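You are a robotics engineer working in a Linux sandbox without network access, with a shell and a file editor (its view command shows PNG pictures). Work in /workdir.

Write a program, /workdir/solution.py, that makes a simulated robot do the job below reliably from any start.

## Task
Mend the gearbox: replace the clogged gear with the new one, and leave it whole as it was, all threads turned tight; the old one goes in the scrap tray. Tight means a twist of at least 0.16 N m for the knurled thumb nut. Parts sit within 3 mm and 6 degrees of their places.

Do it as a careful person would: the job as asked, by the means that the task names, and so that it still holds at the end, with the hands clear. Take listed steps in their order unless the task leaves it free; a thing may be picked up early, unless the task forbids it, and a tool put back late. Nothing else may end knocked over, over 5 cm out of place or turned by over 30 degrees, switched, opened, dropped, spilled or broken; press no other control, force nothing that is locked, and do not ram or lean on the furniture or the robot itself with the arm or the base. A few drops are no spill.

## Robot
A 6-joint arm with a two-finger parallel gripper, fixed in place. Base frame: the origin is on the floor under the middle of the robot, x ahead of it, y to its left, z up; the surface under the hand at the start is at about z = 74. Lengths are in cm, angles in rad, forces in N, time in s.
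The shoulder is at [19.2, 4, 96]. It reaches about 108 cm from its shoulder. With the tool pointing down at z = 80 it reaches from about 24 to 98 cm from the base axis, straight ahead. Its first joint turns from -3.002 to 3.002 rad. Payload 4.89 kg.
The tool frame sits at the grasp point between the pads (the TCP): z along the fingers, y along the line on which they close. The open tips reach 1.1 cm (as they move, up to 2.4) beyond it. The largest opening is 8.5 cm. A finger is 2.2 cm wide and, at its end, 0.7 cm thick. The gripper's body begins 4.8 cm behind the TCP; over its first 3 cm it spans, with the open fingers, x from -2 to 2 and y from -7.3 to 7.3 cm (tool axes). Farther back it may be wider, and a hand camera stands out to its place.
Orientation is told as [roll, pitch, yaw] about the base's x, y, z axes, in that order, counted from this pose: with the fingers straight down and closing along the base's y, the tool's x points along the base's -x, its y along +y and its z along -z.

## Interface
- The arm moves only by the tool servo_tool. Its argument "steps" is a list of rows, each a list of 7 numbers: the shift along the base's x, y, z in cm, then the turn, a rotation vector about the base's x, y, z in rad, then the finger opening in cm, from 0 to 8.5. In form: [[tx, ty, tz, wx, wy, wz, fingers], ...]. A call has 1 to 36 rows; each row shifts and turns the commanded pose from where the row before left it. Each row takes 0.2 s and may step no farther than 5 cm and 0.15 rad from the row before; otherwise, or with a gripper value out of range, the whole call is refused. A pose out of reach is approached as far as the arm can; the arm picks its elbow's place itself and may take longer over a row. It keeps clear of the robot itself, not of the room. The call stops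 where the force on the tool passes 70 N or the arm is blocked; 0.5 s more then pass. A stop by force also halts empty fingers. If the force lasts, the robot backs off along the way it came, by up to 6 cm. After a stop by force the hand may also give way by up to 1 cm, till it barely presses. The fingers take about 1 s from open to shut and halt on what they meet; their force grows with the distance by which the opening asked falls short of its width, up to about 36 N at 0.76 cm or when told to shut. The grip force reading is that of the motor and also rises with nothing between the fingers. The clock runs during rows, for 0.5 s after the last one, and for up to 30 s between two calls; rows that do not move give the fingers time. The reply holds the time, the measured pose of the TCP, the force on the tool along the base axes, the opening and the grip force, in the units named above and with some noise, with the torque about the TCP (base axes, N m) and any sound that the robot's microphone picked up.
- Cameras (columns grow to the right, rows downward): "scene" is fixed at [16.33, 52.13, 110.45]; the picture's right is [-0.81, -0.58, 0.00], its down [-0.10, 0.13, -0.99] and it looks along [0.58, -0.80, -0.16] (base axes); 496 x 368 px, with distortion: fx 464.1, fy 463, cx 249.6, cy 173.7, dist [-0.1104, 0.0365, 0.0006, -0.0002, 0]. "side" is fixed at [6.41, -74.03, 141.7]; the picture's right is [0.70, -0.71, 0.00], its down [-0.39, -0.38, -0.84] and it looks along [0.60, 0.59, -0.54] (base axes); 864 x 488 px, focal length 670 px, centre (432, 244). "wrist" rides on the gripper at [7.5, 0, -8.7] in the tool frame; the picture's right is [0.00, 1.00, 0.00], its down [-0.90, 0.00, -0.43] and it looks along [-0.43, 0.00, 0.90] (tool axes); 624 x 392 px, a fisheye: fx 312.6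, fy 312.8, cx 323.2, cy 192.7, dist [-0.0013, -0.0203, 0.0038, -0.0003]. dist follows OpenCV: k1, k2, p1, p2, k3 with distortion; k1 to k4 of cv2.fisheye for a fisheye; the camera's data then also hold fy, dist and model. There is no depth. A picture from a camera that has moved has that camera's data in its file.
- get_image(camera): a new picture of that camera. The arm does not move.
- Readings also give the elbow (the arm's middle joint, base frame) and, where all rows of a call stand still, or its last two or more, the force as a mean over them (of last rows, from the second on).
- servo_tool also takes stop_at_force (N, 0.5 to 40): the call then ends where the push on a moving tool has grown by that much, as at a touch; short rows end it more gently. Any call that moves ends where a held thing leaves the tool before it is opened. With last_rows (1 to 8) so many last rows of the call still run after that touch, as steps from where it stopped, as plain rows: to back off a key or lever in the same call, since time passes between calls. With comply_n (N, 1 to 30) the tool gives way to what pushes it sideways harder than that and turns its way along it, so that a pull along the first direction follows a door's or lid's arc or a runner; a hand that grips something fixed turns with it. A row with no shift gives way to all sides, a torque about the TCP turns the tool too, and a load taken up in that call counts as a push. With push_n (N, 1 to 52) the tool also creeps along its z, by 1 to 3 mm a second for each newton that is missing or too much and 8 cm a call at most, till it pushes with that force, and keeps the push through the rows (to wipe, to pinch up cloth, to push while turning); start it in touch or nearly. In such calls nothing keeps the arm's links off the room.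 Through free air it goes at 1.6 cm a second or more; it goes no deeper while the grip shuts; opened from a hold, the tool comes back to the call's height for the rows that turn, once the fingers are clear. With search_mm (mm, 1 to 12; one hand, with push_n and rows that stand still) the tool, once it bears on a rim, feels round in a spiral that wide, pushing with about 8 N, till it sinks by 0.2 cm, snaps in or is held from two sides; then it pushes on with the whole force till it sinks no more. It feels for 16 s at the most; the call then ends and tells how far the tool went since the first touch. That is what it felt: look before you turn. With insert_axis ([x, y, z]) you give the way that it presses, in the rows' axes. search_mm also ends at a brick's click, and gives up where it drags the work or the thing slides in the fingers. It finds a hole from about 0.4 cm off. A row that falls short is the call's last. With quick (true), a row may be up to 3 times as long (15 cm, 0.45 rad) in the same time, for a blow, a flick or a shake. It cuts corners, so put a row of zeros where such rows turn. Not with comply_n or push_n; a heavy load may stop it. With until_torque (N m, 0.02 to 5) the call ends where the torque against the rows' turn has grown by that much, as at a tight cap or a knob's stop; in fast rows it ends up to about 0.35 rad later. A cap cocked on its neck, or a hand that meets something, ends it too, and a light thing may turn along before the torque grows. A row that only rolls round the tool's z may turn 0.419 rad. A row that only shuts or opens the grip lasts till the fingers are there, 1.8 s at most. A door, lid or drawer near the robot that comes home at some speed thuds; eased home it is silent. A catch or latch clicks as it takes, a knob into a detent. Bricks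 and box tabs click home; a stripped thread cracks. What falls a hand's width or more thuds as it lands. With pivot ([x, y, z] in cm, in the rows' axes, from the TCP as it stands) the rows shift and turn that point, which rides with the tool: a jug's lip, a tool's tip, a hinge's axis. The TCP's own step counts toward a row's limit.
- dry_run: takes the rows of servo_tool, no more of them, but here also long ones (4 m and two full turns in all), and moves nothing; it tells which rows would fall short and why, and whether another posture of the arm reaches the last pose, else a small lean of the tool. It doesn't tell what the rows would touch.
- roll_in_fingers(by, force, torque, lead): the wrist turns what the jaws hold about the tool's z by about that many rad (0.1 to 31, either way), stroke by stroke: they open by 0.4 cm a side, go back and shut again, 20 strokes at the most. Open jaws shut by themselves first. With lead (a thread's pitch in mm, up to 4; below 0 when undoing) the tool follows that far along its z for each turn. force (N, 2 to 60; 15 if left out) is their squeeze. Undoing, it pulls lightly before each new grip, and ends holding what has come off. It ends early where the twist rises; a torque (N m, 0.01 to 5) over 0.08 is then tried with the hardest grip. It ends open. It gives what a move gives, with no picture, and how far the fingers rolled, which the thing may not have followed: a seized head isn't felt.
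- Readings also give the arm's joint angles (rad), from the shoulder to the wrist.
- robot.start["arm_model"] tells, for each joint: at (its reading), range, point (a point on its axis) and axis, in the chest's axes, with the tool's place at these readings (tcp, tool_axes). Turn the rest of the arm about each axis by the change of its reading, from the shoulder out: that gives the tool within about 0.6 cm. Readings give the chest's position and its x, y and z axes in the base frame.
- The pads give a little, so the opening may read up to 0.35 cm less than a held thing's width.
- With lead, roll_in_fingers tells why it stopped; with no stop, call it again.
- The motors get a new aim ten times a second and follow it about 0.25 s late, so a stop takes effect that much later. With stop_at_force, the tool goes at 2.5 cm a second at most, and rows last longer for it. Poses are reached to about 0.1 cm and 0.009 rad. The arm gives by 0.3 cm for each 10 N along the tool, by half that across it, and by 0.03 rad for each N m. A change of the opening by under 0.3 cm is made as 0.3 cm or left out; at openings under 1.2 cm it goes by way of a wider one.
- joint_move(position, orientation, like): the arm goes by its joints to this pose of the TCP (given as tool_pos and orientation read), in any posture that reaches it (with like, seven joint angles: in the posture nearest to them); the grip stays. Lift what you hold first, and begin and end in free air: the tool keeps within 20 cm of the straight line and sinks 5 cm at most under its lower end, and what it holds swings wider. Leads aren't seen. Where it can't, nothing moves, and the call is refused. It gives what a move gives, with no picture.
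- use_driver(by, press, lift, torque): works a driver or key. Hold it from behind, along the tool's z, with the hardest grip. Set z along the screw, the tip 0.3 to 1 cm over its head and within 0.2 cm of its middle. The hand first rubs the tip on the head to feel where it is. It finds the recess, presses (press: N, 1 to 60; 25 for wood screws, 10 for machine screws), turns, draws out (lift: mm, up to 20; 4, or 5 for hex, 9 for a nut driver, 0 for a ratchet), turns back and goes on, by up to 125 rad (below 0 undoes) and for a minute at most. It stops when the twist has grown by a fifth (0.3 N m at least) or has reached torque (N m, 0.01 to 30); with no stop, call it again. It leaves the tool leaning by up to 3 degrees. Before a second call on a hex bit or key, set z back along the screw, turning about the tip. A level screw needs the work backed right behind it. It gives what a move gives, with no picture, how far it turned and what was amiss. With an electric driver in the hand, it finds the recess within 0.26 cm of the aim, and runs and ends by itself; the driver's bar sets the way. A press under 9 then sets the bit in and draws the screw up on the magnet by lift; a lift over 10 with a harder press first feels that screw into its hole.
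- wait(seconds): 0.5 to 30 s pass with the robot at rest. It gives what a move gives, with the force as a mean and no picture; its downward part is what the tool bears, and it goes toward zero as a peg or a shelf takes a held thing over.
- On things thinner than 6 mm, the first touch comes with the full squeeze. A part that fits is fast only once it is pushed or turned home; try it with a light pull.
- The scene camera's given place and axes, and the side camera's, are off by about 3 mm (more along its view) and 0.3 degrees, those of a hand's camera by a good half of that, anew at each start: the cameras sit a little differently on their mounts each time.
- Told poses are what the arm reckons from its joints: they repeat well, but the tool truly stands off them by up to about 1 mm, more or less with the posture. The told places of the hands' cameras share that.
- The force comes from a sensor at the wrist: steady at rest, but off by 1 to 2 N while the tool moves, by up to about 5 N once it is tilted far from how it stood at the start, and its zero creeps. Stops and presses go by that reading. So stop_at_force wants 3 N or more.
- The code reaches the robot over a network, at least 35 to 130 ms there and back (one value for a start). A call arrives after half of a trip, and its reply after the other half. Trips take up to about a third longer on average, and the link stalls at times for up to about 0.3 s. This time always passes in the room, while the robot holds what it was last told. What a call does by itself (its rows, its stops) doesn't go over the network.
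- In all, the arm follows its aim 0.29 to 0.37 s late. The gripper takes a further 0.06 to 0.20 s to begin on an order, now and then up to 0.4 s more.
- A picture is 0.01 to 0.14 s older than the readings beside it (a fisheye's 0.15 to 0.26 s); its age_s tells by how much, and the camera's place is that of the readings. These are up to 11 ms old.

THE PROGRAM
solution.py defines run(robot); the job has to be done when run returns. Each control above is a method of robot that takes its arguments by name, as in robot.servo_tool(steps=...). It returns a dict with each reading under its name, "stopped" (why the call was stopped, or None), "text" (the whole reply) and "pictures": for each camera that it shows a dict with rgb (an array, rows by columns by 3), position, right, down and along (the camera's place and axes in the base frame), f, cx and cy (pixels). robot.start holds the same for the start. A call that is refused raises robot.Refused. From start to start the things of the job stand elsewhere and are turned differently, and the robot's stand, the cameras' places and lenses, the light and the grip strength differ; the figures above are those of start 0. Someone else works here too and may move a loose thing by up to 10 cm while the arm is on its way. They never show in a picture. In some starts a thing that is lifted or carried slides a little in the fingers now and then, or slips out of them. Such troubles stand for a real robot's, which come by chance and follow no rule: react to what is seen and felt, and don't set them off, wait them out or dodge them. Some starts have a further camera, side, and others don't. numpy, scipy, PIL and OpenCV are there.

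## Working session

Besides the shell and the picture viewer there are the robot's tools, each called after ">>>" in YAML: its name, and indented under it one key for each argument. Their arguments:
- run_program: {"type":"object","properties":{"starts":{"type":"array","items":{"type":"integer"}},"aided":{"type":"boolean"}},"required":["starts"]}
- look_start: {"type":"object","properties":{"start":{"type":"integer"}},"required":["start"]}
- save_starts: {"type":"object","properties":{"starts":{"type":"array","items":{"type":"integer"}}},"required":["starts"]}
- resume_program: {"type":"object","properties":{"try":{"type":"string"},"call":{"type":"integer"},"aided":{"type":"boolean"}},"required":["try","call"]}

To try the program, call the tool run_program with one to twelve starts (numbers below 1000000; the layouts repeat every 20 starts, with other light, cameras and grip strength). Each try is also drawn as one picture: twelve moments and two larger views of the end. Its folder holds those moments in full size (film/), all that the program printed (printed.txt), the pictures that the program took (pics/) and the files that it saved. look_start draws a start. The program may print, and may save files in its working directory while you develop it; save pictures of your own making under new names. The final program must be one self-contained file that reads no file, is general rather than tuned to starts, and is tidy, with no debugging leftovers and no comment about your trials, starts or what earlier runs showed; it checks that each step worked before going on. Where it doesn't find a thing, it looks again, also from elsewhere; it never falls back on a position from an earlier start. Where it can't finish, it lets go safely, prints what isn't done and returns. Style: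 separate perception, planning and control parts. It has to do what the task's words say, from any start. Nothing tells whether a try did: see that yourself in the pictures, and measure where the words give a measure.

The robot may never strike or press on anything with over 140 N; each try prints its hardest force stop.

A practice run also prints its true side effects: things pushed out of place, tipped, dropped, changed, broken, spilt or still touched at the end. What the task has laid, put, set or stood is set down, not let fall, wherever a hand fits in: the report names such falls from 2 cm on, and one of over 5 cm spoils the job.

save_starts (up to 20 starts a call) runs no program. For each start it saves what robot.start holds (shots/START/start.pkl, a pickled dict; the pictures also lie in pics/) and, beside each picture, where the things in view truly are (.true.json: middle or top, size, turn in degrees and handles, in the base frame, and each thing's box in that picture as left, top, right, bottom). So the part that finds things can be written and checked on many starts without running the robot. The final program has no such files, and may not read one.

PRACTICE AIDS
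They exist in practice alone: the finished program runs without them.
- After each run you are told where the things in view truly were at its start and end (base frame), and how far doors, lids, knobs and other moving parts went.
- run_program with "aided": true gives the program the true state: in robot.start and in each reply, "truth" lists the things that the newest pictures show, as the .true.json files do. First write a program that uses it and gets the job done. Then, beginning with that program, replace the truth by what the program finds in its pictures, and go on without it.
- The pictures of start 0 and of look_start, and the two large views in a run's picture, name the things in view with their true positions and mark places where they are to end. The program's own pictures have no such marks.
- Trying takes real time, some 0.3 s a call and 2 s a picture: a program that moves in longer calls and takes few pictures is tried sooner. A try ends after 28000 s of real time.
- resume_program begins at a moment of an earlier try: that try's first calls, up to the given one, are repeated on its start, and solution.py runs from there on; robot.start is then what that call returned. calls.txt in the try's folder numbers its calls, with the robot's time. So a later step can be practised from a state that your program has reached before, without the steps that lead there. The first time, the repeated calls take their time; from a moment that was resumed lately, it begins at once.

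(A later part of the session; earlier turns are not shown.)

View /workdir/v/a.png

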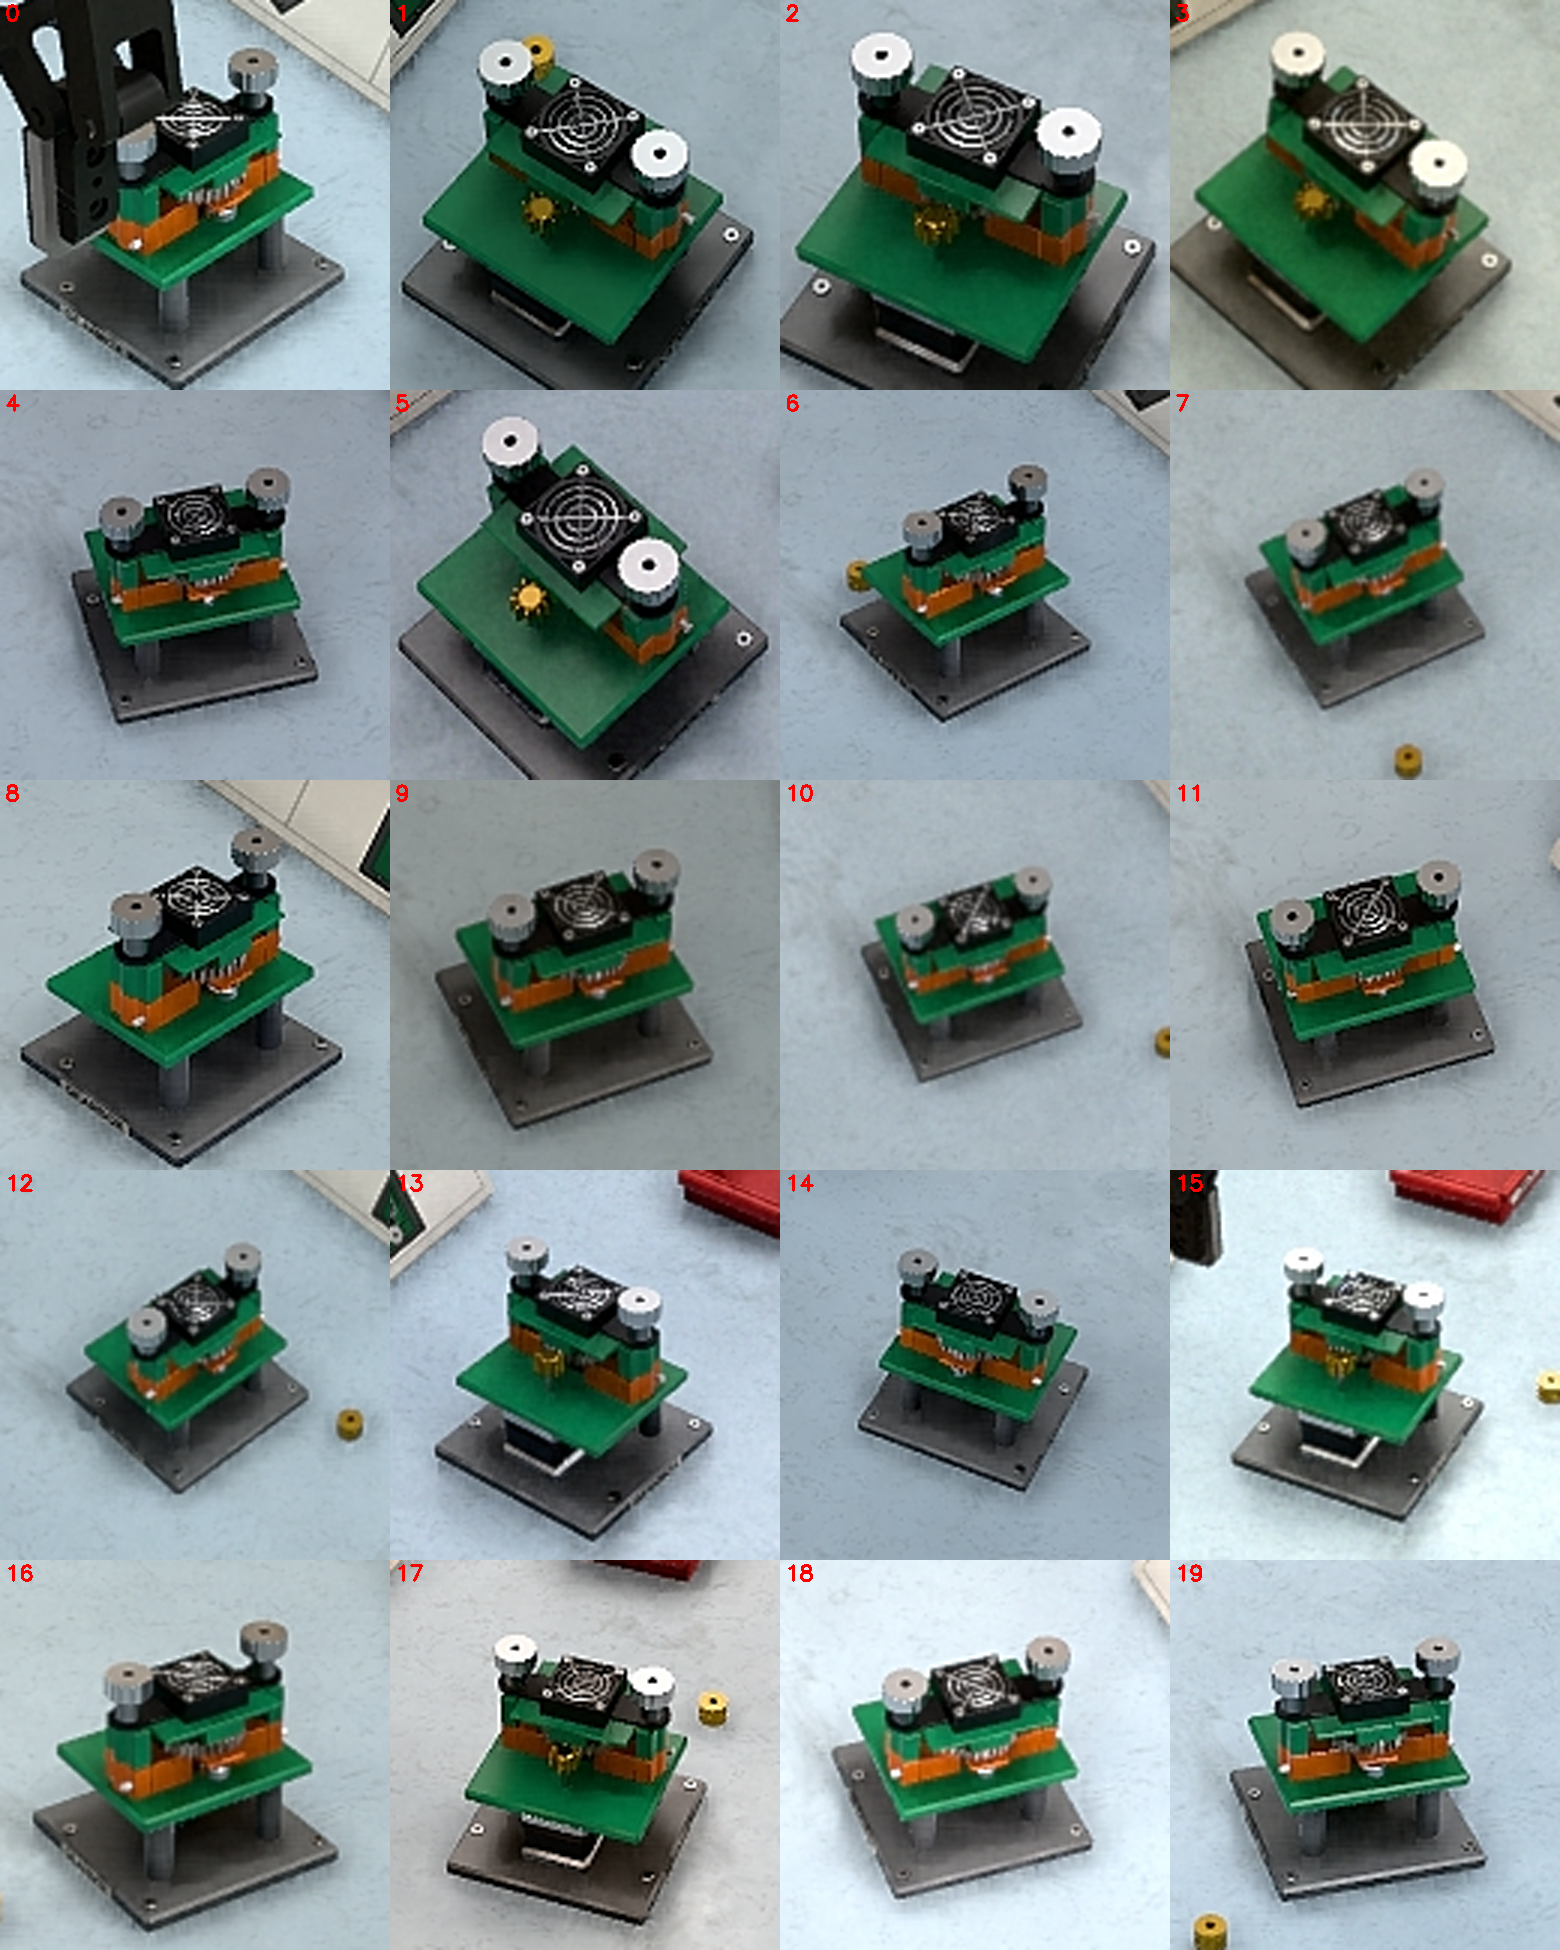

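```bash
cd /workdir; cat > lib.py <<'E'
import numpy as np, cv2, pickle
from scipy.spatial.transform import Rotation as Rot
R0=np.diag([-1.,1.,-1.])
def ori2R(o): return Rot.from_euler('xyz',o).as_matrix()@R0
def Rz(a): return Rot.from_rotvec([0,0,a]).as_matrix()
class Arm:
    def __init__(s,robot):
        s.r=robot; s.last=robot.start
        s.p=np.array(s.last['tool_pos'],float); s.R=ori2R(s.last['orientation']); s.g=min(8.5,s.last['gripper_width'])
        s.n=0
    def servo(s,rows,**k):
        s.last=s.r.servo_tool(steps=[[float(x) for x in r] for r in rows],**k); return s.last
    def sync(s):
        s.p=np.array(s.last['tool_pos'],float); s.R=ori2R(s.last['orientation'])
    def move(s,p=None,R=None,g=None,step=3.,astep=.12,hold=0,**k):
        s.sync()
        p=s.p if p is None else np.array(p,float); R=s.R if R is None else R
        if g is not None: s.g=g
        d=p-s.p; w=Rot.from_matrix(R@s.R.T).as_rotvec()
        n=int(max(1,np.ceil(np.linalg.norm(d)/step),np.ceil(np.linalg.norm(w)/astep)))
        rows=[list(d/n)+list(w/n)+[s.g]]*n+[[0]*6+[s.g]]*hold
        for i in range(0,len(rows),36):
            s.servo(rows[i:i+36],**k)
            if s.last['stopped']: print('STOP',s.last['stopped']); break
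        return s.last
    def show(s,tag=''):
        l=s.last; print(tag,'t',l['time'],l['tool_pos'],l['orientation'],'F',l['contact_force'],'T',l['ft_torque'],'w',l['gripper_width'],l['gripper_force'],l['stopped'])
    def pic(s,name,cam='wrist'):
        r=s.r.get_image(camera=cam); p=r['pictures'][cam]
        pickle.dump((p,{k:v for k,v in r.items() if k!='pictures'}),open(f'{name}.pkl','wb'))
        return p
E
cat > body.py <<'E'
def run(robot):
    a=Arm(robot)
    G=np.array([63.,-15,0])
    r=a.move(G+[0,0,100],R0); a.show(); print(r['text']); print(r.keys(), r['pictures'].keys())
    a.pic('top100')
    a.move(G+[0,0,91],R0,hold=2); a.show(); a.pic('top91')
    a.move(G+[7.5,0,91],R0,hold=2); a.show(); a.pic('top91b')
    for i,y in enumerate([np.pi/2,-np.pi/2]):
        a.move(G+[0,0,91],R0)
        a.move(G+[0,0,90],Rz(y)@R0,hold=2); a.show(); a.pic(f'y{i}')
        a.move(G+Rz(y)@[-10,0,86],Rz(y)@R0,hold=2); a.show(); a.pic(f'y{i}b')
        a.move(G+Rz(y)@[-10,0,79],Rz(y)@R0,hold=2); a.show(); a.pic(f'y{i}c')
        a.move(G+Rz(y)@[-10,0,91],Rz(y)@R0,hold=2)
    a.move(G+[0,0,95],R0)
    R=Rot.from_rotvec([0,-0.6,0]).as_matrix()@R0
    for i,(dy,z) in enumerate([(5,96),(15,96),(-5,96)]):
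        a.move(G+[14,dy,z],R,hold=2); a.show(); a.pic(f'leaf{i}')
E
cat lib.py body.py > solution.py
```

```text
(no output)
```

>>> run_program:
  starts: [0]
  aided: true

```text
start 0: the program ran to its end; ended at 40 s after 29 calls; force stops 0; side effects: none; picture: runs/003_start0/film.png
truly, at the start (base frame, cm): new gear middle [63.8, -30.4, 74.7], turned 106.0 degrees; filament guide middle [63.0, -15.7, 80.7], turned -90.0 degrees; large reduction gear middle [63.0, -15.0, 82.4], turned -90.0 degrees; gear cover middle [63.0, -15.0, 82.6], turned -90.0 degrees; bracket fan middle [63.0, -15.0, 84.4], turned -90.0 degrees; knurled thumb nut middle [58.8, -15.0, 85.2], turned -90.0 degrees; knurled thumb nut middle [67.2, -15.0, 85.2], turned -90.0 degrees; clogged gear middle [63.0, -15.0, 80.5], turned -90.0 degrees; scrap tray top [69.0, -45.0, 74.4], turned -90.0 degrees
truly, at the end (base frame, cm): new gear middle [63.8, -30.4, 74.7], turned 106.0 degrees; filament guide middle [63.0, -15.7, 80.7], turned -90.0 degrees; large reduction gear middle [63.0, -15.0, 82.4], turned -90.0 degrees; gear cover middle [63.0, -15.0, 82.6], turned -90.0 degrees; bracket fan middle [63.0, -15.0, 84.4], turned -90.0 degrees; knurled thumb nut middle [58.8, -15.0, 85.2], turned -90.0 degrees; knurled thumb nut middle [67.2, -15.0, 85.2], turned -90.0 degrees; clogged gear middle [63.0, -15.0, 80.5], turned -90.0 degrees; scrap tray top [69.0, -45.0, 74.4], turned -90.0 degrees; leaflet middle [91.9, -10.9, 87.3], turned -99.0 degrees; scrap tray middle [69.0, -45.0, 75.5], turned -90.0 degrees
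 t 3.5 [63.0, -14.95, 99.93] [-0.002, 0.002, 0.0] F [-0.5, -0.3, -0.3] T [0.06, -0.1, -0.02] w 8.51 0.0 None
time: 3.5
tool_pos: [63.0, -14.95, 99.93]
orientation: [-0.002, 0.002, 0.0]
contact_force: [-0.5, -0.3, -0.3]
ft_torque: [0.06, -0.1, -0.02]
gripper_width: 8.51
gripper_force: 0.0
joint angles: [-0.485, 0.25, 0.0, 1.662, 1.908, 1.573, -0.485]
elbow: [15.6, -4.32, 137.21]
joints allow a turn about the tool's z of: [3.491, -2.443]
chest position: [-0.0, -0.0, 96.01]
chest axes: [[1.0, 0.0001, 0.0], [-0.0001, 1.0, -0.0001], [0.0, 0.0001, 1.0]]
dict_keys(['stopped', 'text', 'time', 'tool_pos', 'orientation', 'contact_force', 'ft_torque', 'gripper_width', 'gripper_force', 'joint angles', 'elbow', "joints allow a turn about the tool's z of", 'chest position', 'chest axes', 'truth', 'pictures']) dict_keys([])
 t 5.1 [63.05, -15.06, 91.05] [0.0, 0.0, 0.0] F [-0.1, -0.3, 0.3] T [0.07, -0.04, 0.01] w 8.51 0.0 None
 t 6.8 [70.44, -15.03, 90.95] [0.0, 0.0, 0.0] F [-0.3, -0.3, -0.2] T [0.02, -0.04, 0.02] w 8.51 0.1 None
 t 11.9 [63.03, -14.97, 90.02] [0.002, -0.002, 1.569] F [-0.8, -0.3, -0.4] T [0.04, -0.13, 0.02] w 8.51 0.0 None
 t 13.8 [62.99, -25.03, 86.04] [-0.002, 0.002, 1.578] F [-0.2, 0.0, 0.1] T [0.0, -0.03, 0.02] w 8.51 0.1 None
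 t 15.5 [62.95, -24.95, 79.0] [0.0, 0.002, 1.569] F [-0.4, -0.2, 0.4] T [0.04, -0.05, 0.01] w 8.51 0.1 None
 t 24.9 [63.02, -14.97, 89.99] [0.002, 0.002, -1.567] F [-0.1, -0.5, -0.2] T [0.08, -0.03, 0.02] w 8.51 0.0 None
 t 26.8 [63.0, -5.01, 85.99] [0.0, 0.0, -1.576] F [-0.6, -0.6, 0.0] T [0.1, -0.09, 0.01] w 8.51 0.1 None
 t 28.5 [63.0, -5.04, 79.05] [0.0, 0.0, -1.567] F [0.0, -0.5, 0.2] T [0.09, 0.0, -0.01] w 8.51 0.0 None
 t 36.0 [76.95, -9.96, 96.02] [0.002, -0.595, 0.003] F [-0.5, -1.0, -0.5] T [0.06, -0.09, 0.05] w 8.51 0.1 None
 t 37.9 [76.99, -0.07, 95.99] [-0.002, -0.607, -0.004] F [-0.6, -1.3, -0.4] T [0.14, -0.09, 0.1] w 8.51 0.0 None
 t 40.3 [77.04, -20.01, 96.01] [0.0, -0.595, 0.005] F [-0.6, -0.5, -0.6] T [0.02, -0.09, 0.03] w 8.51 0.0 None
```

```bash
cd /workdir; ls runs/003_start0 runs/003_start0/*/; cat runs/003_start0/calls.txt | head -40; cat > mont.py <<'E'
import sys,pickle,cv2,numpy as np,glob
def load(f):
    d=pickle.load(open(f,'rb')); return d[0] if isinstance(d,tuple) else d
def mont(ims,cols,out):
    h=max(i.shape[0] for i in ims); w=max(i.shape[1] for i in ims)
    ims=[cv2.copyMakeBorder(i,0,h-i.shape[0],0,w-i.shape[1],0) for i in ims]
    while len(ims)%cols: ims.append(ims[0]*0)
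    cv2.imwrite(out,np.vstack([np.hstack(ims[i:i+cols]) for i in range(0,len(ims),cols)]))
if __name__=='__main__':
    d=sys.argv[1]; cols=int(sys.argv[2]); sc=float(sys.argv[3]); box=None if sys.argv[4]=='-' else [int(x) for x in sys.argv[4].split(',')]
    ims=[]
    for n in sys.argv[5:]:
      for f in sorted(glob.glob(f'{d}/**/{n}.pkl',recursive=True)):
        im=load(f)['rgb'][:,:,::-1]
        if box: im=im[box[1]:box[3],box[0]:box[2]]
        im=cv2.resize(im,None,fx=sc,fy=sc,interpolation=cv2.INTER_CUBIC); cv2.putText(im,f.split('/')[-1][:-4],(5,20),0,.7,(0,0,255),2); ims.append(im)
    mont(ims,cols,'v/a.png')
E
python3 mont.py runs/003_start0 3 1 - 'top*' 'y*' 'leaf*'
```

```text
runs/003_start0:
calls.txt
film
film.png
leaf0.pkl
leaf1.pkl
leaf2.pkl
pics
printed.txt
solution.py
top100.pkl
top91.pkl
top91b.pkl
y0.pkl
y0b.pkl
y0c.pkl
y1.pkl
y1b.pkl
y1c.pkl

runs/003_start0/film/:
00_0s.png
01_5s.png
02_5s.png
03_12s.png
04_18s.png
05_18s.png
06_25s.png
07_25s.png
08_30s.png
09_36s.png
10_36s.png
11_40s.png

runs/003_start0/pics/:
000_scene.json
000_scene.png
000_side.json
000_side.png
000_wrist.json
000_wrist.png
002_wrist.json
002_wrist.png
005_wrist.json
005_wrist.png
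007_wrist.json
007_wrist.png
011_wrist.json
011_wrist.png
013_wrist.json
013_wrist.png
015_wrist.json
015_wrist.png
021_wrist.json
021_wrist.png
023_wrist.json
023_wrist.png
025_wrist.json
025_wrist.png
031_wrist.json
031_wrist.png
033_wrist.json
033_wrist.png
035_wrist.json
035_wrist.png
1 3.5 s servo_tool
2 3.5 s get_image
3 5.1 s servo_tool
4 5.2 s get_image
5 6.8 s servo_tool
6 6.9 s get_image
7 8.1 s servo_tool
8 11.9 s servo_tool
9 12.0 s get_image
10 13.8 s servo_tool
11 13.9 s get_image
12 15.5 s servo_tool
13 15.6 s get_image
14 17.6 s servo_tool
15 21.1 s servo_tool
16 24.9 s servo_tool
17 25.0 s get_image
18 26.8 s servo_tool
19 26.9 s get_image
20 28.5 s servo_tool
21 28.5 s get_image
22 30.4 s servo_tool
23 33.9 s servo_tool
24 36.0 s servo_tool
25 36.0 s get_image
26 37.9 s servo_tool
27 37.9 s get_image
28 40.3 s servo_tool
29 40.4 s get_image
```

View /workdir/v/a.png

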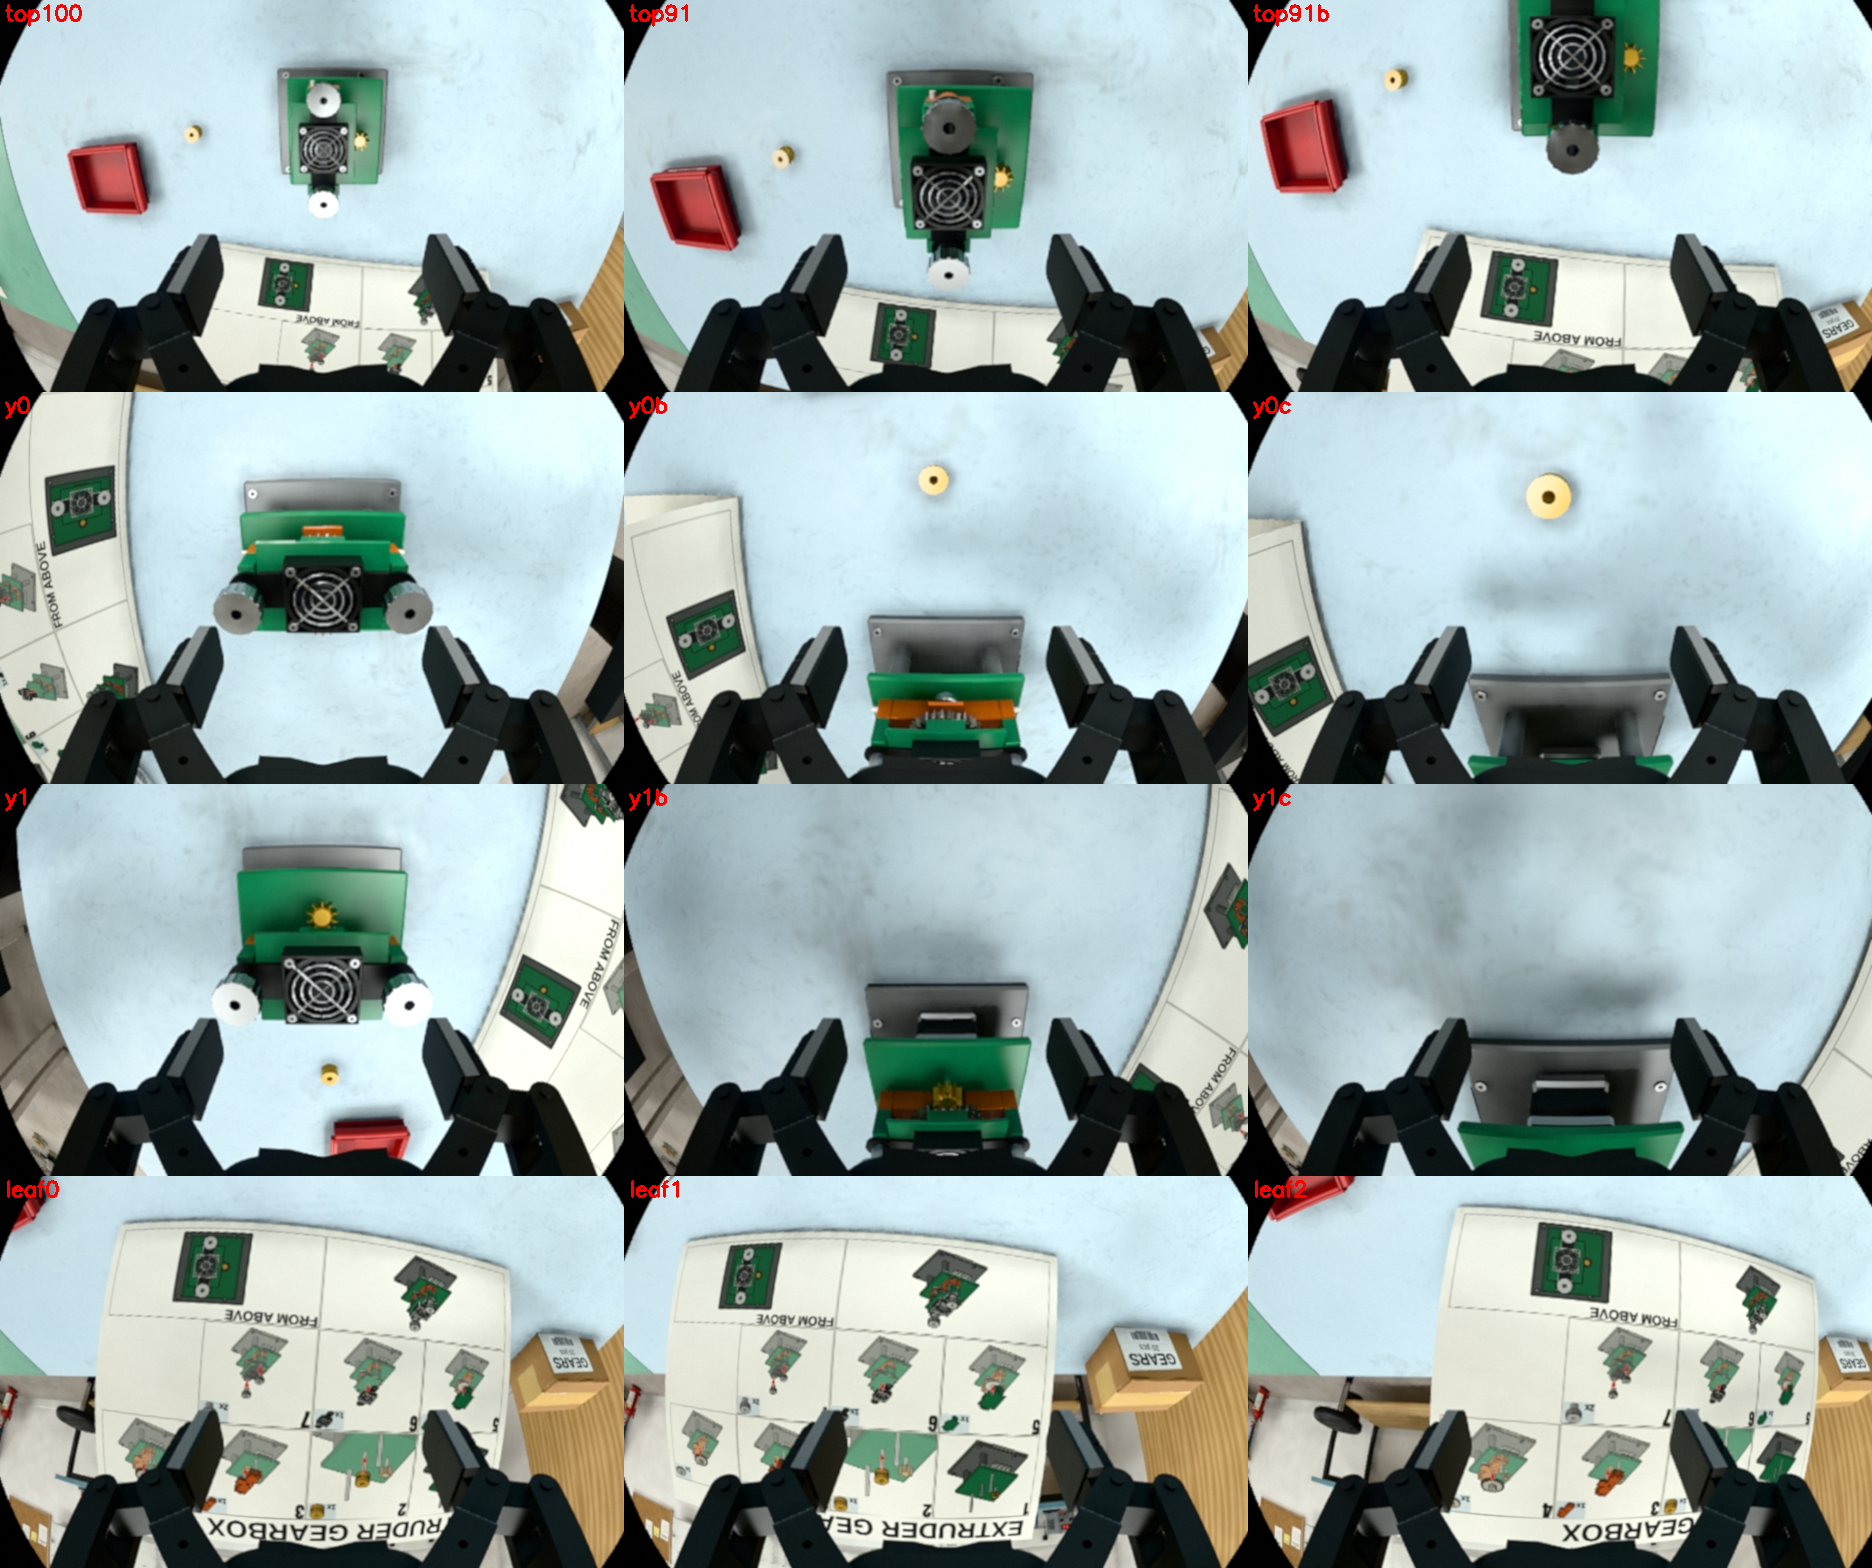

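```bash
cd /workdir; cat > body.py <<'E'
def tr(l,name):
    return [(t['centre'],t.get('yaw'),t.get('tilt')) for t in l.get('truth',[]) if t['name']==name and 'centre' in t] if isinstance(l.get('truth'),list) else l.get('truth')
def run(robot):
    a=Arm(robot)
    G=np.array([63.,-15,0])
    a.move([48,-25,90],R0)
    for g in [8.5,7,5.5,4,2.4,1.8,0]:
        a.move([48,-25,77.3],R0,g=g,hold=6); a.show(f'g{g}')
        a.pic(f'g{g}')
        a.move([48,-25,74.5],R0,step=.1,stop_at_force=3); a.show('  touch')
        a.last=robot.wait(seconds=0.5); a.show('  wait')
    a.move([48,-25,92],R0,g=4)
    a.move(G+[-4.2,0,92],R0,g=4)
    a.move(G+[-4.2,0,87.7],R0,hold=2); a.show(); a.pic('n0')
    r=robot.roll_in_fingers(by=-12,lead=-0.8,force=30,torque=0.5); a.last=r; print(r['text']); print(r.get('truth'))
    a.pic('n1'); a.pic('n1s','side')
    r=robot.roll_in_fingers(by=-31,lead=-0.8,force=20); a.last=r; print(r['text']); print(tr(r,'knurled thumb nut'))
    a.pic('n2'); a.pic('n2s','side')
E
cat lib.py body.py > solution.py
```

```text
(no output)
```

>>> run_program:
  starts: [0]
  aided: true

```text
start 0: the program ran to its end; ended at 185 s after 39 calls; force stops 0; side effects: none; picture: runs/004_start0/film.png
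truly, at the start (base frame, cm): new gear middle [63.8, -30.4, 74.7], turned 106.0 degrees; filament guide middle [63.0, -15.7, 80.7], turned -90.0 degrees; large reduction gear middle [63.0, -15.0, 82.4], turned -90.0 degrees; gear cover middle [63.0, -15.0, 82.6], turned -90.0 degrees; bracket fan middle [63.0, -15.0, 84.4], turned -90.0 degrees; knurled thumb nut middle [58.8, -15.0, 85.2], turned -90.0 degrees; knurled thumb nut middle [67.2, -15.0, 85.2], turned -90.0 degrees; clogged gear middle [63.0, -15.0, 80.5], turned -90.0 degrees; scrap tray top [69.0, -45.0, 74.4], turned -90.0 degrees
truly, at the end (base frame, cm): new gear middle [63.8, -30.4, 74.7], turned 106.0 degrees; filament guide middle [63.0, -15.7, 80.7], turned -90.0 degrees; large reduction gear middle [63.0, -14.9, 82.4], turned -90.0 degrees; gear cover middle [63.0, -15.0, 82.6], turned -90.0 degrees; bracket fan middle [63.0, -15.0, 84.4], turned -90.0 degrees; knurled thumb nut middle [58.8, -15.0, 85.6], turned 24.0 degrees; knurled thumb nut middle [67.2, -15.0, 85.2], turned -90.0 degrees; clogged gear middle [63.0, -15.0, 80.5], turned -90.0 degrees; scrap tray top [69.0, -45.0, 74.4], turned -90.0 degrees; leaflet middle [91.9, -10.9, 87.3], turned -99.0 degrees; scrap tray middle [69.0, -45.0, 75.5], turned -90.0 degrees
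-14.97, 87.69] [0.002, -0.009, 0.0] F [0.3, -0.4, -0.2] T [0.07, 0.05, 0.01] w 4.0 0.1 None
time: 119.9
tool_pos: [58.74, -14.94, 88.03]
orientation: [0.014, -0.01, -0.567]
contact_force: [0.1, -0.5, -0.5]
mean force: [0.01, -0.55, -0.56]
ft_torque: [0.07, 0.01, 0.0]
gripper_width: 3.52
gripper_force: 0.1
joint angles: [-0.529, 0.293, 0.0, 1.955, 2.258, 1.557, 0.038]
elbow: [16.89, -5.59, 136.7]
chest position: [-0.0, -0.01, 96.01]
chest axes: [[1.0, 0.0, 0.0], [0.0, 1.0, 0.0], [0.0, 0.0, 1.0]]
fingers rolled: -12.008
strokes: 6
[{'name': 'new gear', 'centre': [63.8, -30.4, 74.7], 'size': [1.8, 1.8, 1.4], 'yaw': 106.0, 'tilt': 0, 'foot_top_z': [74.0, 75.4]}, {'name': 'filament guide', 'centre': [63.0, -15.7, 80.7], 'size': [4.3, 10.0, 1.8], 'yaw': -90.0, 'tilt': 0, 'foot_top_z': [79.8, 81.5]}, {'name': 'large reduction gear', 'centre': [63.0, -14.9, 82.4], 'size': [5.1, 5.1, 1.8], 'yaw': -90.0, 'tilt': 0, 'foot_top_z': [81.5, 83.3]}, {'name': 'gear cover', 'centre': [63.0, -15.0, 82.6], 'size': [5.4, 10.0, 2.2], 'yaw': -90.0, 'tilt': 0, 'foot_top_z': [81.5, 83.7]}, {'name': 'bracket fan', 'centre': [63.0, -15.0, 84.4], 'size': [4.0, 10.6, 1.4], 'yaw': -90.0, 'tilt': 0, 'foot_top_z': [83.7, 85.1]}, {'name': 'knurled thumb nut', 'centre': [58.8, -14.9, 85.4], 'size': [2.4, 2.4, 2.5], 'yaw': -123.0, 'tilt': 0, 'foot_top_z': [84.1, 86.6]}, {'name': 'knurled thumb nut', 'centre': [67.2, -15.0, 85.2], 'size': [2.4, 2.4, 2.5], 'yaw': -90.0, 'tilt': 0, 'foot_top_z': [84.0, 86.5]}, {'name': 'clogged gear', 'centre': [63.0, -15.0, 80.5], 'size': [1.8, 1.8, 1.4], 'yaw': -90.0, 'tilt': 0, 'foot_top_z': [79.8, 81.2]}, {'name': 'scrap tray', 'top': [69.0, -45.0, 74.4], 'size': [9.4, 7.4], 'yaw': -90.0}, {'name': 'leaflet', 'centre': [91.9, -10.9, 87.3], 'size': [42.0, 19.3, 26.5], 'yaw':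 -99.0, 'tilt': 0, 'foot_top_z': [74.0, 100.5]}, {'name': 'scrap tray', 'centre': [69.0, -45.0, 75.5], 'size': [12.8, 9.0, 3.0], 'yaw': -90.0, 'tilt': 0, 'foot_top_z': [74.0, 77.0]}]
time: 185.1
tool_pos: [58.81, -14.94, 88.24]
orientation: [0.004, 0.011, 2.053]
contact_force: [-0.3, -0.1, -0.4]
mean force: [-0.41, -0.07, -0.21]
ft_torque: [0.02, -0.04, -0.01]
gripper_width: 3.52
gripper_force: 0.1
joint angles: [-0.518, 0.295, 0.0, 1.944, 2.246, 1.578, -2.571]
elbow: [17.1, -5.49, 136.7]
chest position: [-0.0, -0.01, 96.01]
chest axes: [[1.0, 0.0, 0.0], [0.0, 1.0, 0.0], [0.0, 0.0, 1.0]]
fingers rolled: -15.184
strokes: 6
[([58.8, -15.0, 85.6], 24.0, 0), ([67.2, -15.0, 85.2], -90.0, 0)]
```

```bash
cd /workdir; cut -c1-200 runs/004_start0/printed.txt | head -26; tail -8 runs/004_start0/calls.txt; python3 mont.py runs/004_start0 3 1 - 'g*' 'n?'
```

```text
g8.5 t 5.7 [48.03, -25.04, 77.29] [0.0, 0.0, 0.0] F [0.1, -0.6, 0.0] T [0.1, -0.01, 0.02] w 8.51 0.1 None
STOP stopped in row 25: the force on the tool changed by as much as was asked; the commanded pose now lies on the row's line, as far along as the tool got
  touch t 11.3 [48.07, -25.07, 75.07] [0.0, 0.0, 0.0] F [0.3, -0.5, 0.1] T [0.08, 0.03, 0.0] w 8.51 0.1 stopped in row 25: the force on the tool changed by as much as was asked; the commanded pose now
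  wait t 12.4 [48.07, -25.07, 75.07] [0.0, 0.0, 0.0] F [0.1, -0.4, 0.1] T [0.06, 0.02, 0.0] w 8.51 0.5 None
g7 t 14.4 [47.9, -24.95, 77.3] [0.0, 0.0, 0.0] F [0.0, -0.3, -0.2] T [0.04, -0.02, 0.0] w 7.04 0.1 None
STOP stopped in row 19: the force on the tool changed by as much as was asked; the commanded pose now lies on the row's line, as far along as the tool got
  touch t 18.9 [47.96, -25.02, 75.6] [0.0, 0.0, 0.0] F [0.0, 0.0, -0.2] T [-0.01, 0.01, 0.02] w 7.04 0.1 stopped in row 19: the force on the tool changed by as much as was asked; the commanded pose no
  wait t 19.9 [47.96, -25.02, 75.6] [0.0, 0.0, 0.0] F [0.1, -0.1, 0.2] T [0.02, 0.01, 0.02] w 7.04 0.0 None
g5.5 t 21.9 [47.99, -24.93, 77.27] [0.0, 0.0, 0.0] F [-0.1, -0.2, -0.6] T [0.02, -0.01, 0.0] w 5.52 0.0 None
STOP stopped in row 15: the force on the tool changed by as much as was asked; the commanded pose now lies on the row's line, as far along as the tool got
  touch t 25.6 [48.02, -24.94, 75.99] [0.0, 0.0, 0.0] F [-0.2, 0.2, 0.6] T [-0.02, -0.02, 0.0] w 5.52 0.1 stopped in row 15: the force on the tool changed by as much as was asked; the commanded pose n
  wait t 26.6 [48.02, -24.94, 75.99] [0.0, 0.0, 0.0] F [-0.3, -0.2, -0.1] T [0.04, -0.05, 0.01] w 5.52 0.2 None
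g4 t 28.7 [47.93, -25.0, 77.28] [0.0, 0.0, 0.0] F [-0.2, -0.3, -0.4] T [0.04, -0.03, -0.03] w 4.03 0.1 None
STOP stopped in row 13: the force on the tool changed by as much as was asked; the commanded pose now lies on the row's line, as far along as the tool got
  touch t 31.9 [47.92, -25.04, 76.24] [0.0, 0.0, 0.0] F [-0.3, -0.1, 0.7] T [0.02, -0.01, 0.01] w 4.03 0.0 stopped in row 13: the force on the tool changed by as much as was asked; the commanded pose 
  wait t 32.9 [47.92, -25.04, 76.24] [0.0, 0.0, 0.0] F [0.1, -0.2, 0.4] T [0.02, 0.01, 0.01] w 4.03 0.1 None
g2.4 t 35.0 [48.03, -24.95, 77.32] [0.0, 0.0, 0.0] F [0.1, -0.1, -0.4] T [-0.01, 0.03, -0.03] w 2.43 0.1 None
STOP stopped in row 11: the force on the tool changed by as much as was asked; the commanded pose now lies on the row's line, as far along as the tool got
  touch t 37.8 [48.07, -24.97, 76.39] [0.0, 0.0, 0.0] F [0.0, -0.1, 0.6] T [0.01, 0.0, 0.01] w 2.43 0.0 stopped in row 11: the force on the tool changed by as much as was asked; the commanded pose now
  wait t 38.8 [48.07, -24.97, 76.39] [0.0, 0.0, 0.0] F [0.0, 0.1, 0.8] T [-0.03, -0.04, 0.01] w 2.43 0.0 None
g1.8 t 40.9 [47.98, -25.01, 77.28] [0.0, 0.0, 0.0] F [0.2, -0.1, -0.6] T [0.01, 0.04, -0.02] w 1.79 0.1 None
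STOP stopped in row 11: the force on the tool changed by as much as was asked; the commanded pose now lies on the row's line, as far along as the tool got
  touch t 43.7 [48.0, -25.02, 76.41] [0.0, 0.0, 0.0] F [-0.2, 0.0, 0.4] T [0.0, -0.05, 0.0] w 1.79 0.0 stopped in row 11: the force on the tool changed by as much as was asked; the commanded pose now 
  wait t 44.8 [48.0, -25.02, 76.41] [0.0, 0.0, 0.0] F [-0.2, 0.1, 0.2] T [-0.01, -0.04, 0.01] w 1.79 0.1 None
g0 t 46.8 [48.01, -25.02, 77.26] [0.0, 0.0, 0.0] F [-0.1, -0.4, -0.3] T [0.03, -0.04, -0.02] w 0.0 28.8 None
STOP stopped in row 12: the force on the tool changed by as much as was asked; the commanded pose now lies on the row's line, as far along as the tool got
32 55.7 s servo_tool
33 55.8 s get_image
34 119.9 s roll_in_fingers
35 120.0 s get_image
36 120.0 s get_image
37 185.1 s roll_in_fingers
38 185.2 s get_image
39 185.2 s get_image
```

View /workdir/v/a.png

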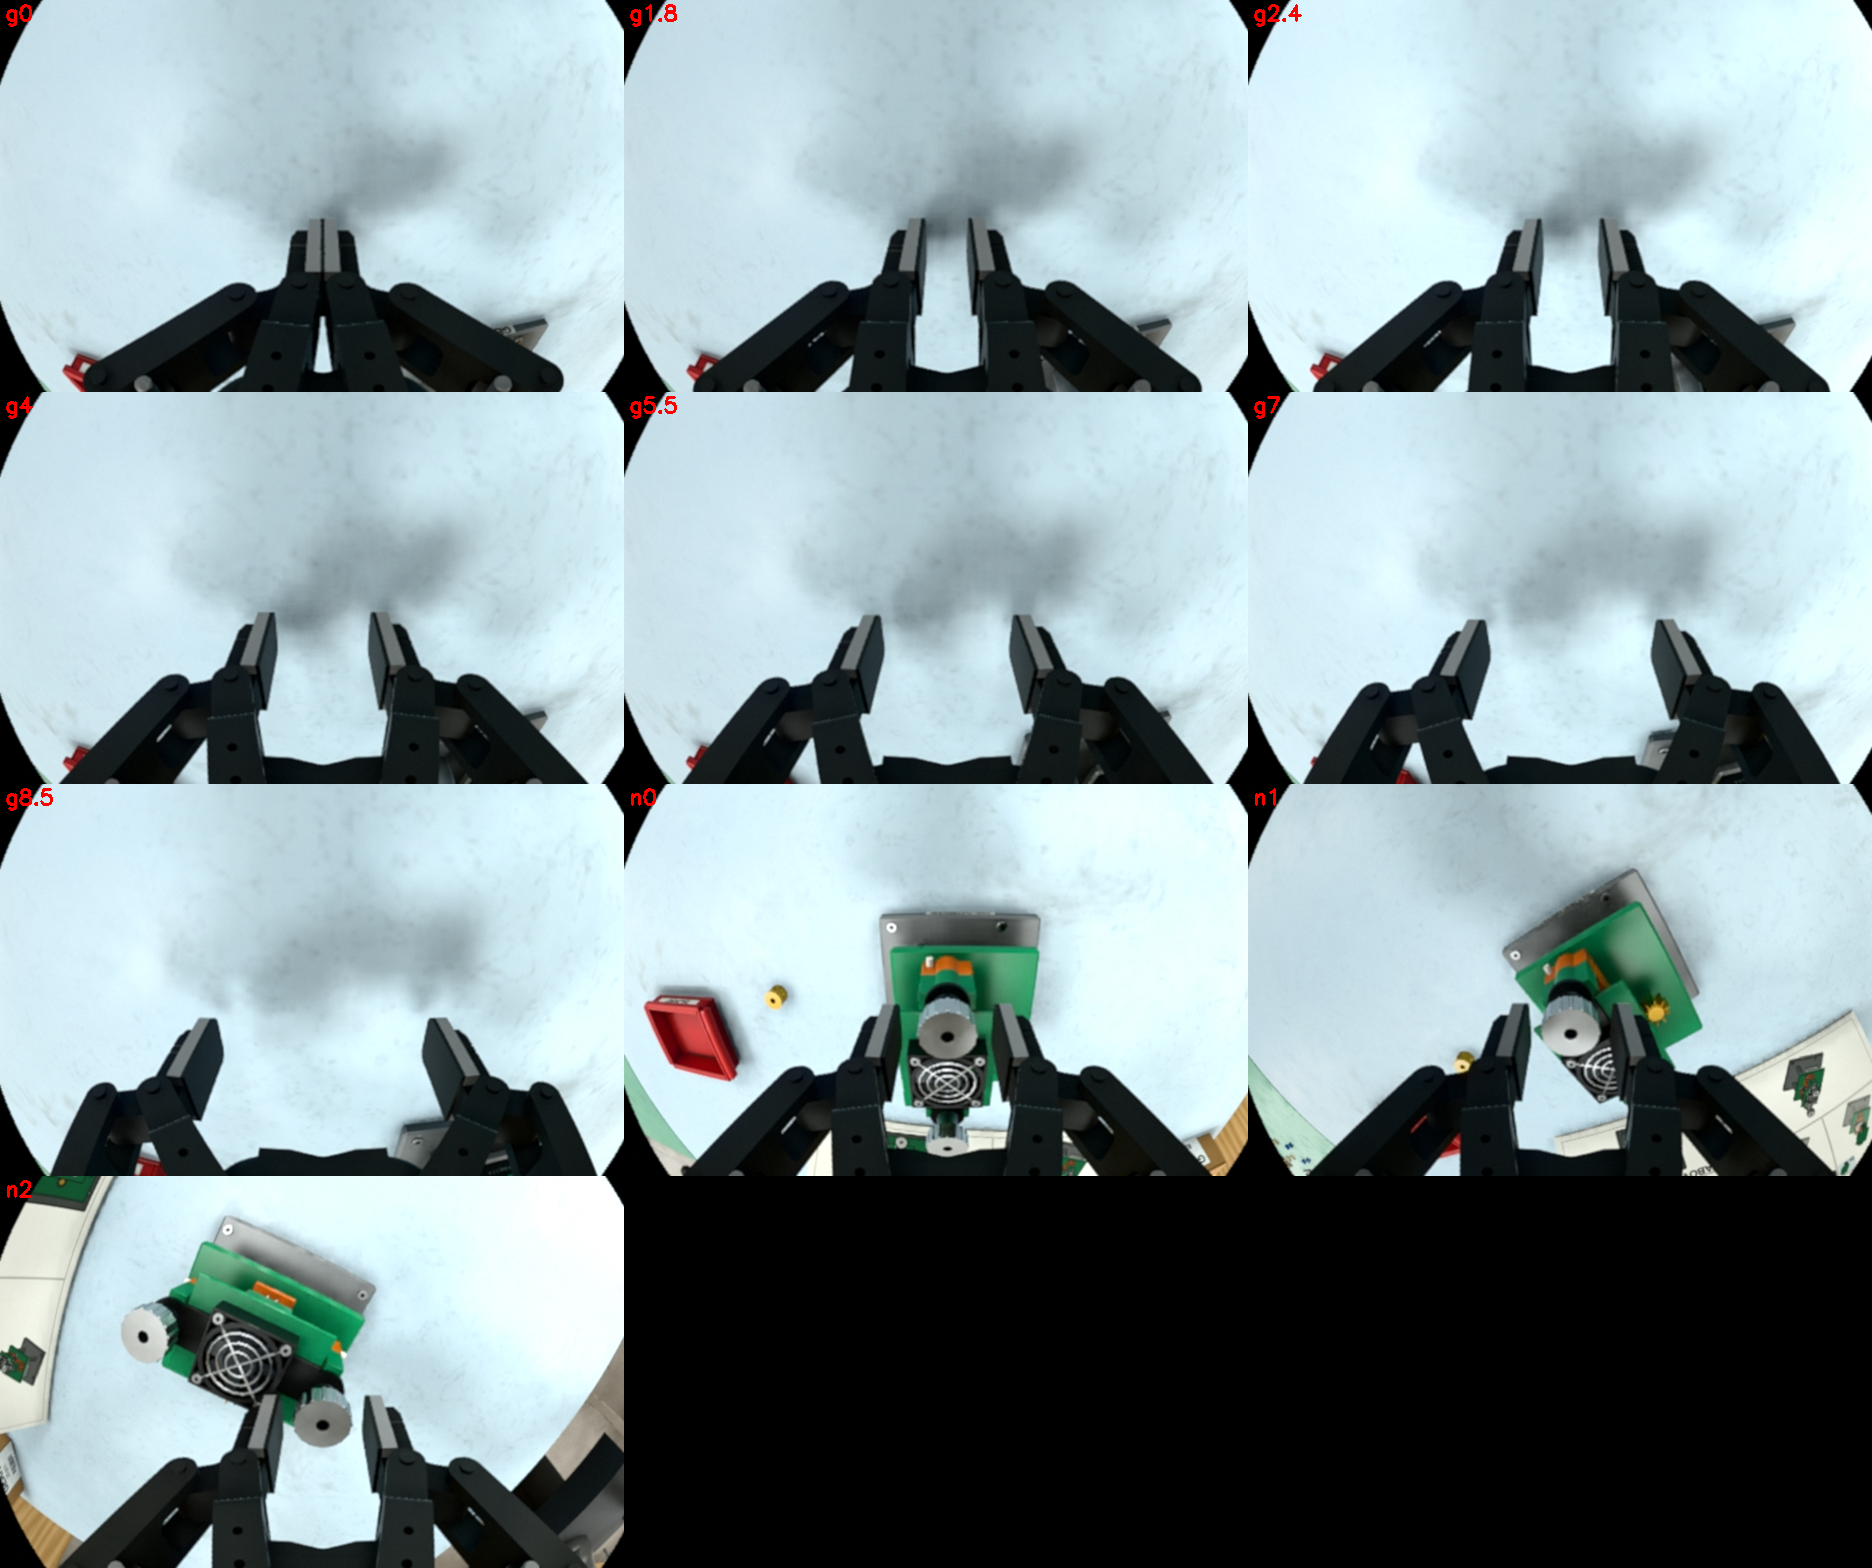

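```bash
cd /workdir; cat > lib.py <<'E'
import numpy as np, cv2, pickle
from scipy.spatial.transform import Rotation as Rot
R0=np.diag([-1.,1.,-1.])
def ori2R(o): return Rot.from_euler('xyz',o).as_matrix()@R0
def Rz(a): return Rot.from_rotvec([0,0,a]).as_matrix()
def tip(w): return np.interp(w,[0,1.8,2.4,4,5.5,7,8.5],[2.4,2.41,2.39,2.24,1.99,1.6,1.07])
def tr(l,name):
    return [(t['centre'],t.get('yaw'),t.get('tilt')) for t in l.get('truth',[]) if name in t['name'] and 'centre' in t]
class Arm:
    def __init__(s,robot,g=None):
        s.r=robot; s.last=robot.start; s.sync()
        s.g=min(8.5,s.last['gripper_width']) if g is None else g
    @property
    def pos(s): return np.array(s.last['tool_pos'],float)
    @property
    def q6(s): return s.last['joint angles'][-1]
    @property
    def yaw(s): return s.last['joint angles'][0]-s.q6
    def servo(s,rows,**k):
        s.last=s.r.servo_tool(steps=[[float(x) for x in r] for r in rows],**k)
        for r in rows:
            s.p=s.p+r[:3]; s.R=Rot.from_rotvec(r[3:6]).as_matrix()@s.R; s.g=r[6]
        if s.last['stopped'] or 'push_n' in k or 'comply_n' in k: s.sync()
        return s.last
    def sync(s):
        s.p=s.pos; s.R=ori2R(s.last['orientation'])
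    def move(s,p=None,R=None,g=None,step=3.,astep=.12,hold=0,**k):
        p=s.p if p is None else np.array(p,float); R=s.R if R is None else R
        if g is not None: s.g=g
        d=p-s.p; w=Rot.from_matrix(R@s.R.T).as_rotvec()
        n=int(max(1,np.ceil(np.linalg.norm(d)/step),np.ceil(np.linalg.norm(w)/astep)))
        rows=[list(d/n)+list(w/n)+[s.g]]*n+[[0]*6+[s.g]]*hold
        for i in range(0,len(rows),36):
            s.servo(rows[i:i+36],**k)
            if s.last['stopped']: print('STOP',s.last['stopped'][:70]); break
        return s.last
    def rel(s,d,**k): return s.move(s.p+np.array(d,float),**k)
    def spin(s,a,dz=0,astep=.4,**k):
        n=int(max(1,np.ceil(abs(a)/astep)))
        rows=[[0,0,dz/n,0,0,a/n,s.g]]*n
        for i in range(0,n,36):
            s.servo(rows[i:i+36],**k)
            if s.last['stopped']: print('STOP',s.last['stopped'][:120]); break
    def to_yaw(s,y): s.spin(y-s.yaw); s.move(R=Rz(y)@R0)
    def grip(s,g,n=1): s.servo([[0]*6+[g]]*n)
    def wait(s,t=.5): s.last=s.r.wait(seconds=t)
    def show(s,tag=''):
        l=s.last; print(tag,'t',l['time'],l['tool_pos'],'e',np.round(s.pos-s.p,2).tolist(),l['orientation'],'F',l.get('mean force',l['contact_force']),'T',l['ft_torque'],'w',l['gripper_width'],l['gripper_force'],[ (k,l[k]) for k in l if 'sound' in k or 'hear' in k] or '')
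    def pic(s,name,cam='wrist'):
        r=s.r.get_image(camera=cam); p=r['pictures'][cam]
        pickle.dump((p,{k:v for k,v in r.items() if k!='pictures'}),open(f'{name}.pkl','wb'))
        s.lp=r
        return p
E
cat > body.py <<'E'
def unscrew(a,P,tag):
    a.move(P+[0,0,92],R0,g=4)
    a.spin(a.q6-2.85); a.move(P+[0,0,87.75],hold=2); a.show('at')
    for i in range(14):
        a.grip(0,2); a.show('grip')
        if i==0:
            for j in range(6):
                a.spin(.03); a.show('  small')
        a.spin(a.q6+2.85,dz=0.08*5.7/6.283); a.wait(); a.show('turned')
        z=a.p[2]
        a.rel([0,0,.2],hold=3); a.show('pull'); a.pic(f'{tag}{i}'); print(tr(a.lp,'nut'))
        if a.last['mean force'][2]>-2.5: break
        a.rel([0,0,-.2]); a.grip(3.5); a.spin(a.q6-2.85)
    a.rel([0,0,3],step=.3); a.show('up'); a.pic(tag+'up'); print(tr(a.lp,'nut'))
def run(robot):
    a=Arm(robot)
    G=np.array([63.,-15,0])
    a.move(G+[0,0,95],R0)
    for k,(dx,park) in enumerate([(-4.2,[48,-28]),(4.2,[48,-22])]):
        unscrew(a,G+[dx,0,0],f'n{k}_')
        a.to_yaw(0); a.pic(f'n{k}held')
        a.move(park+[a.p[2]]); a.move(park+[78.5],hold=1); a.pic(f'n{k}low')
        a.move(park+[77],step=.1,stop_at_force=3); a.show('down'); a.grip(4); a.pic(f'n{k}put'); a.move(park+[92]); a.pic(f'n{k}left'); print(tr(a.lp,'nut'))
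    a.move(G+[0,0,92],g=8.5,hold=2); a.pic('end')
E
cat lib.py body.py > solution.py
```

```text
(no output)
```

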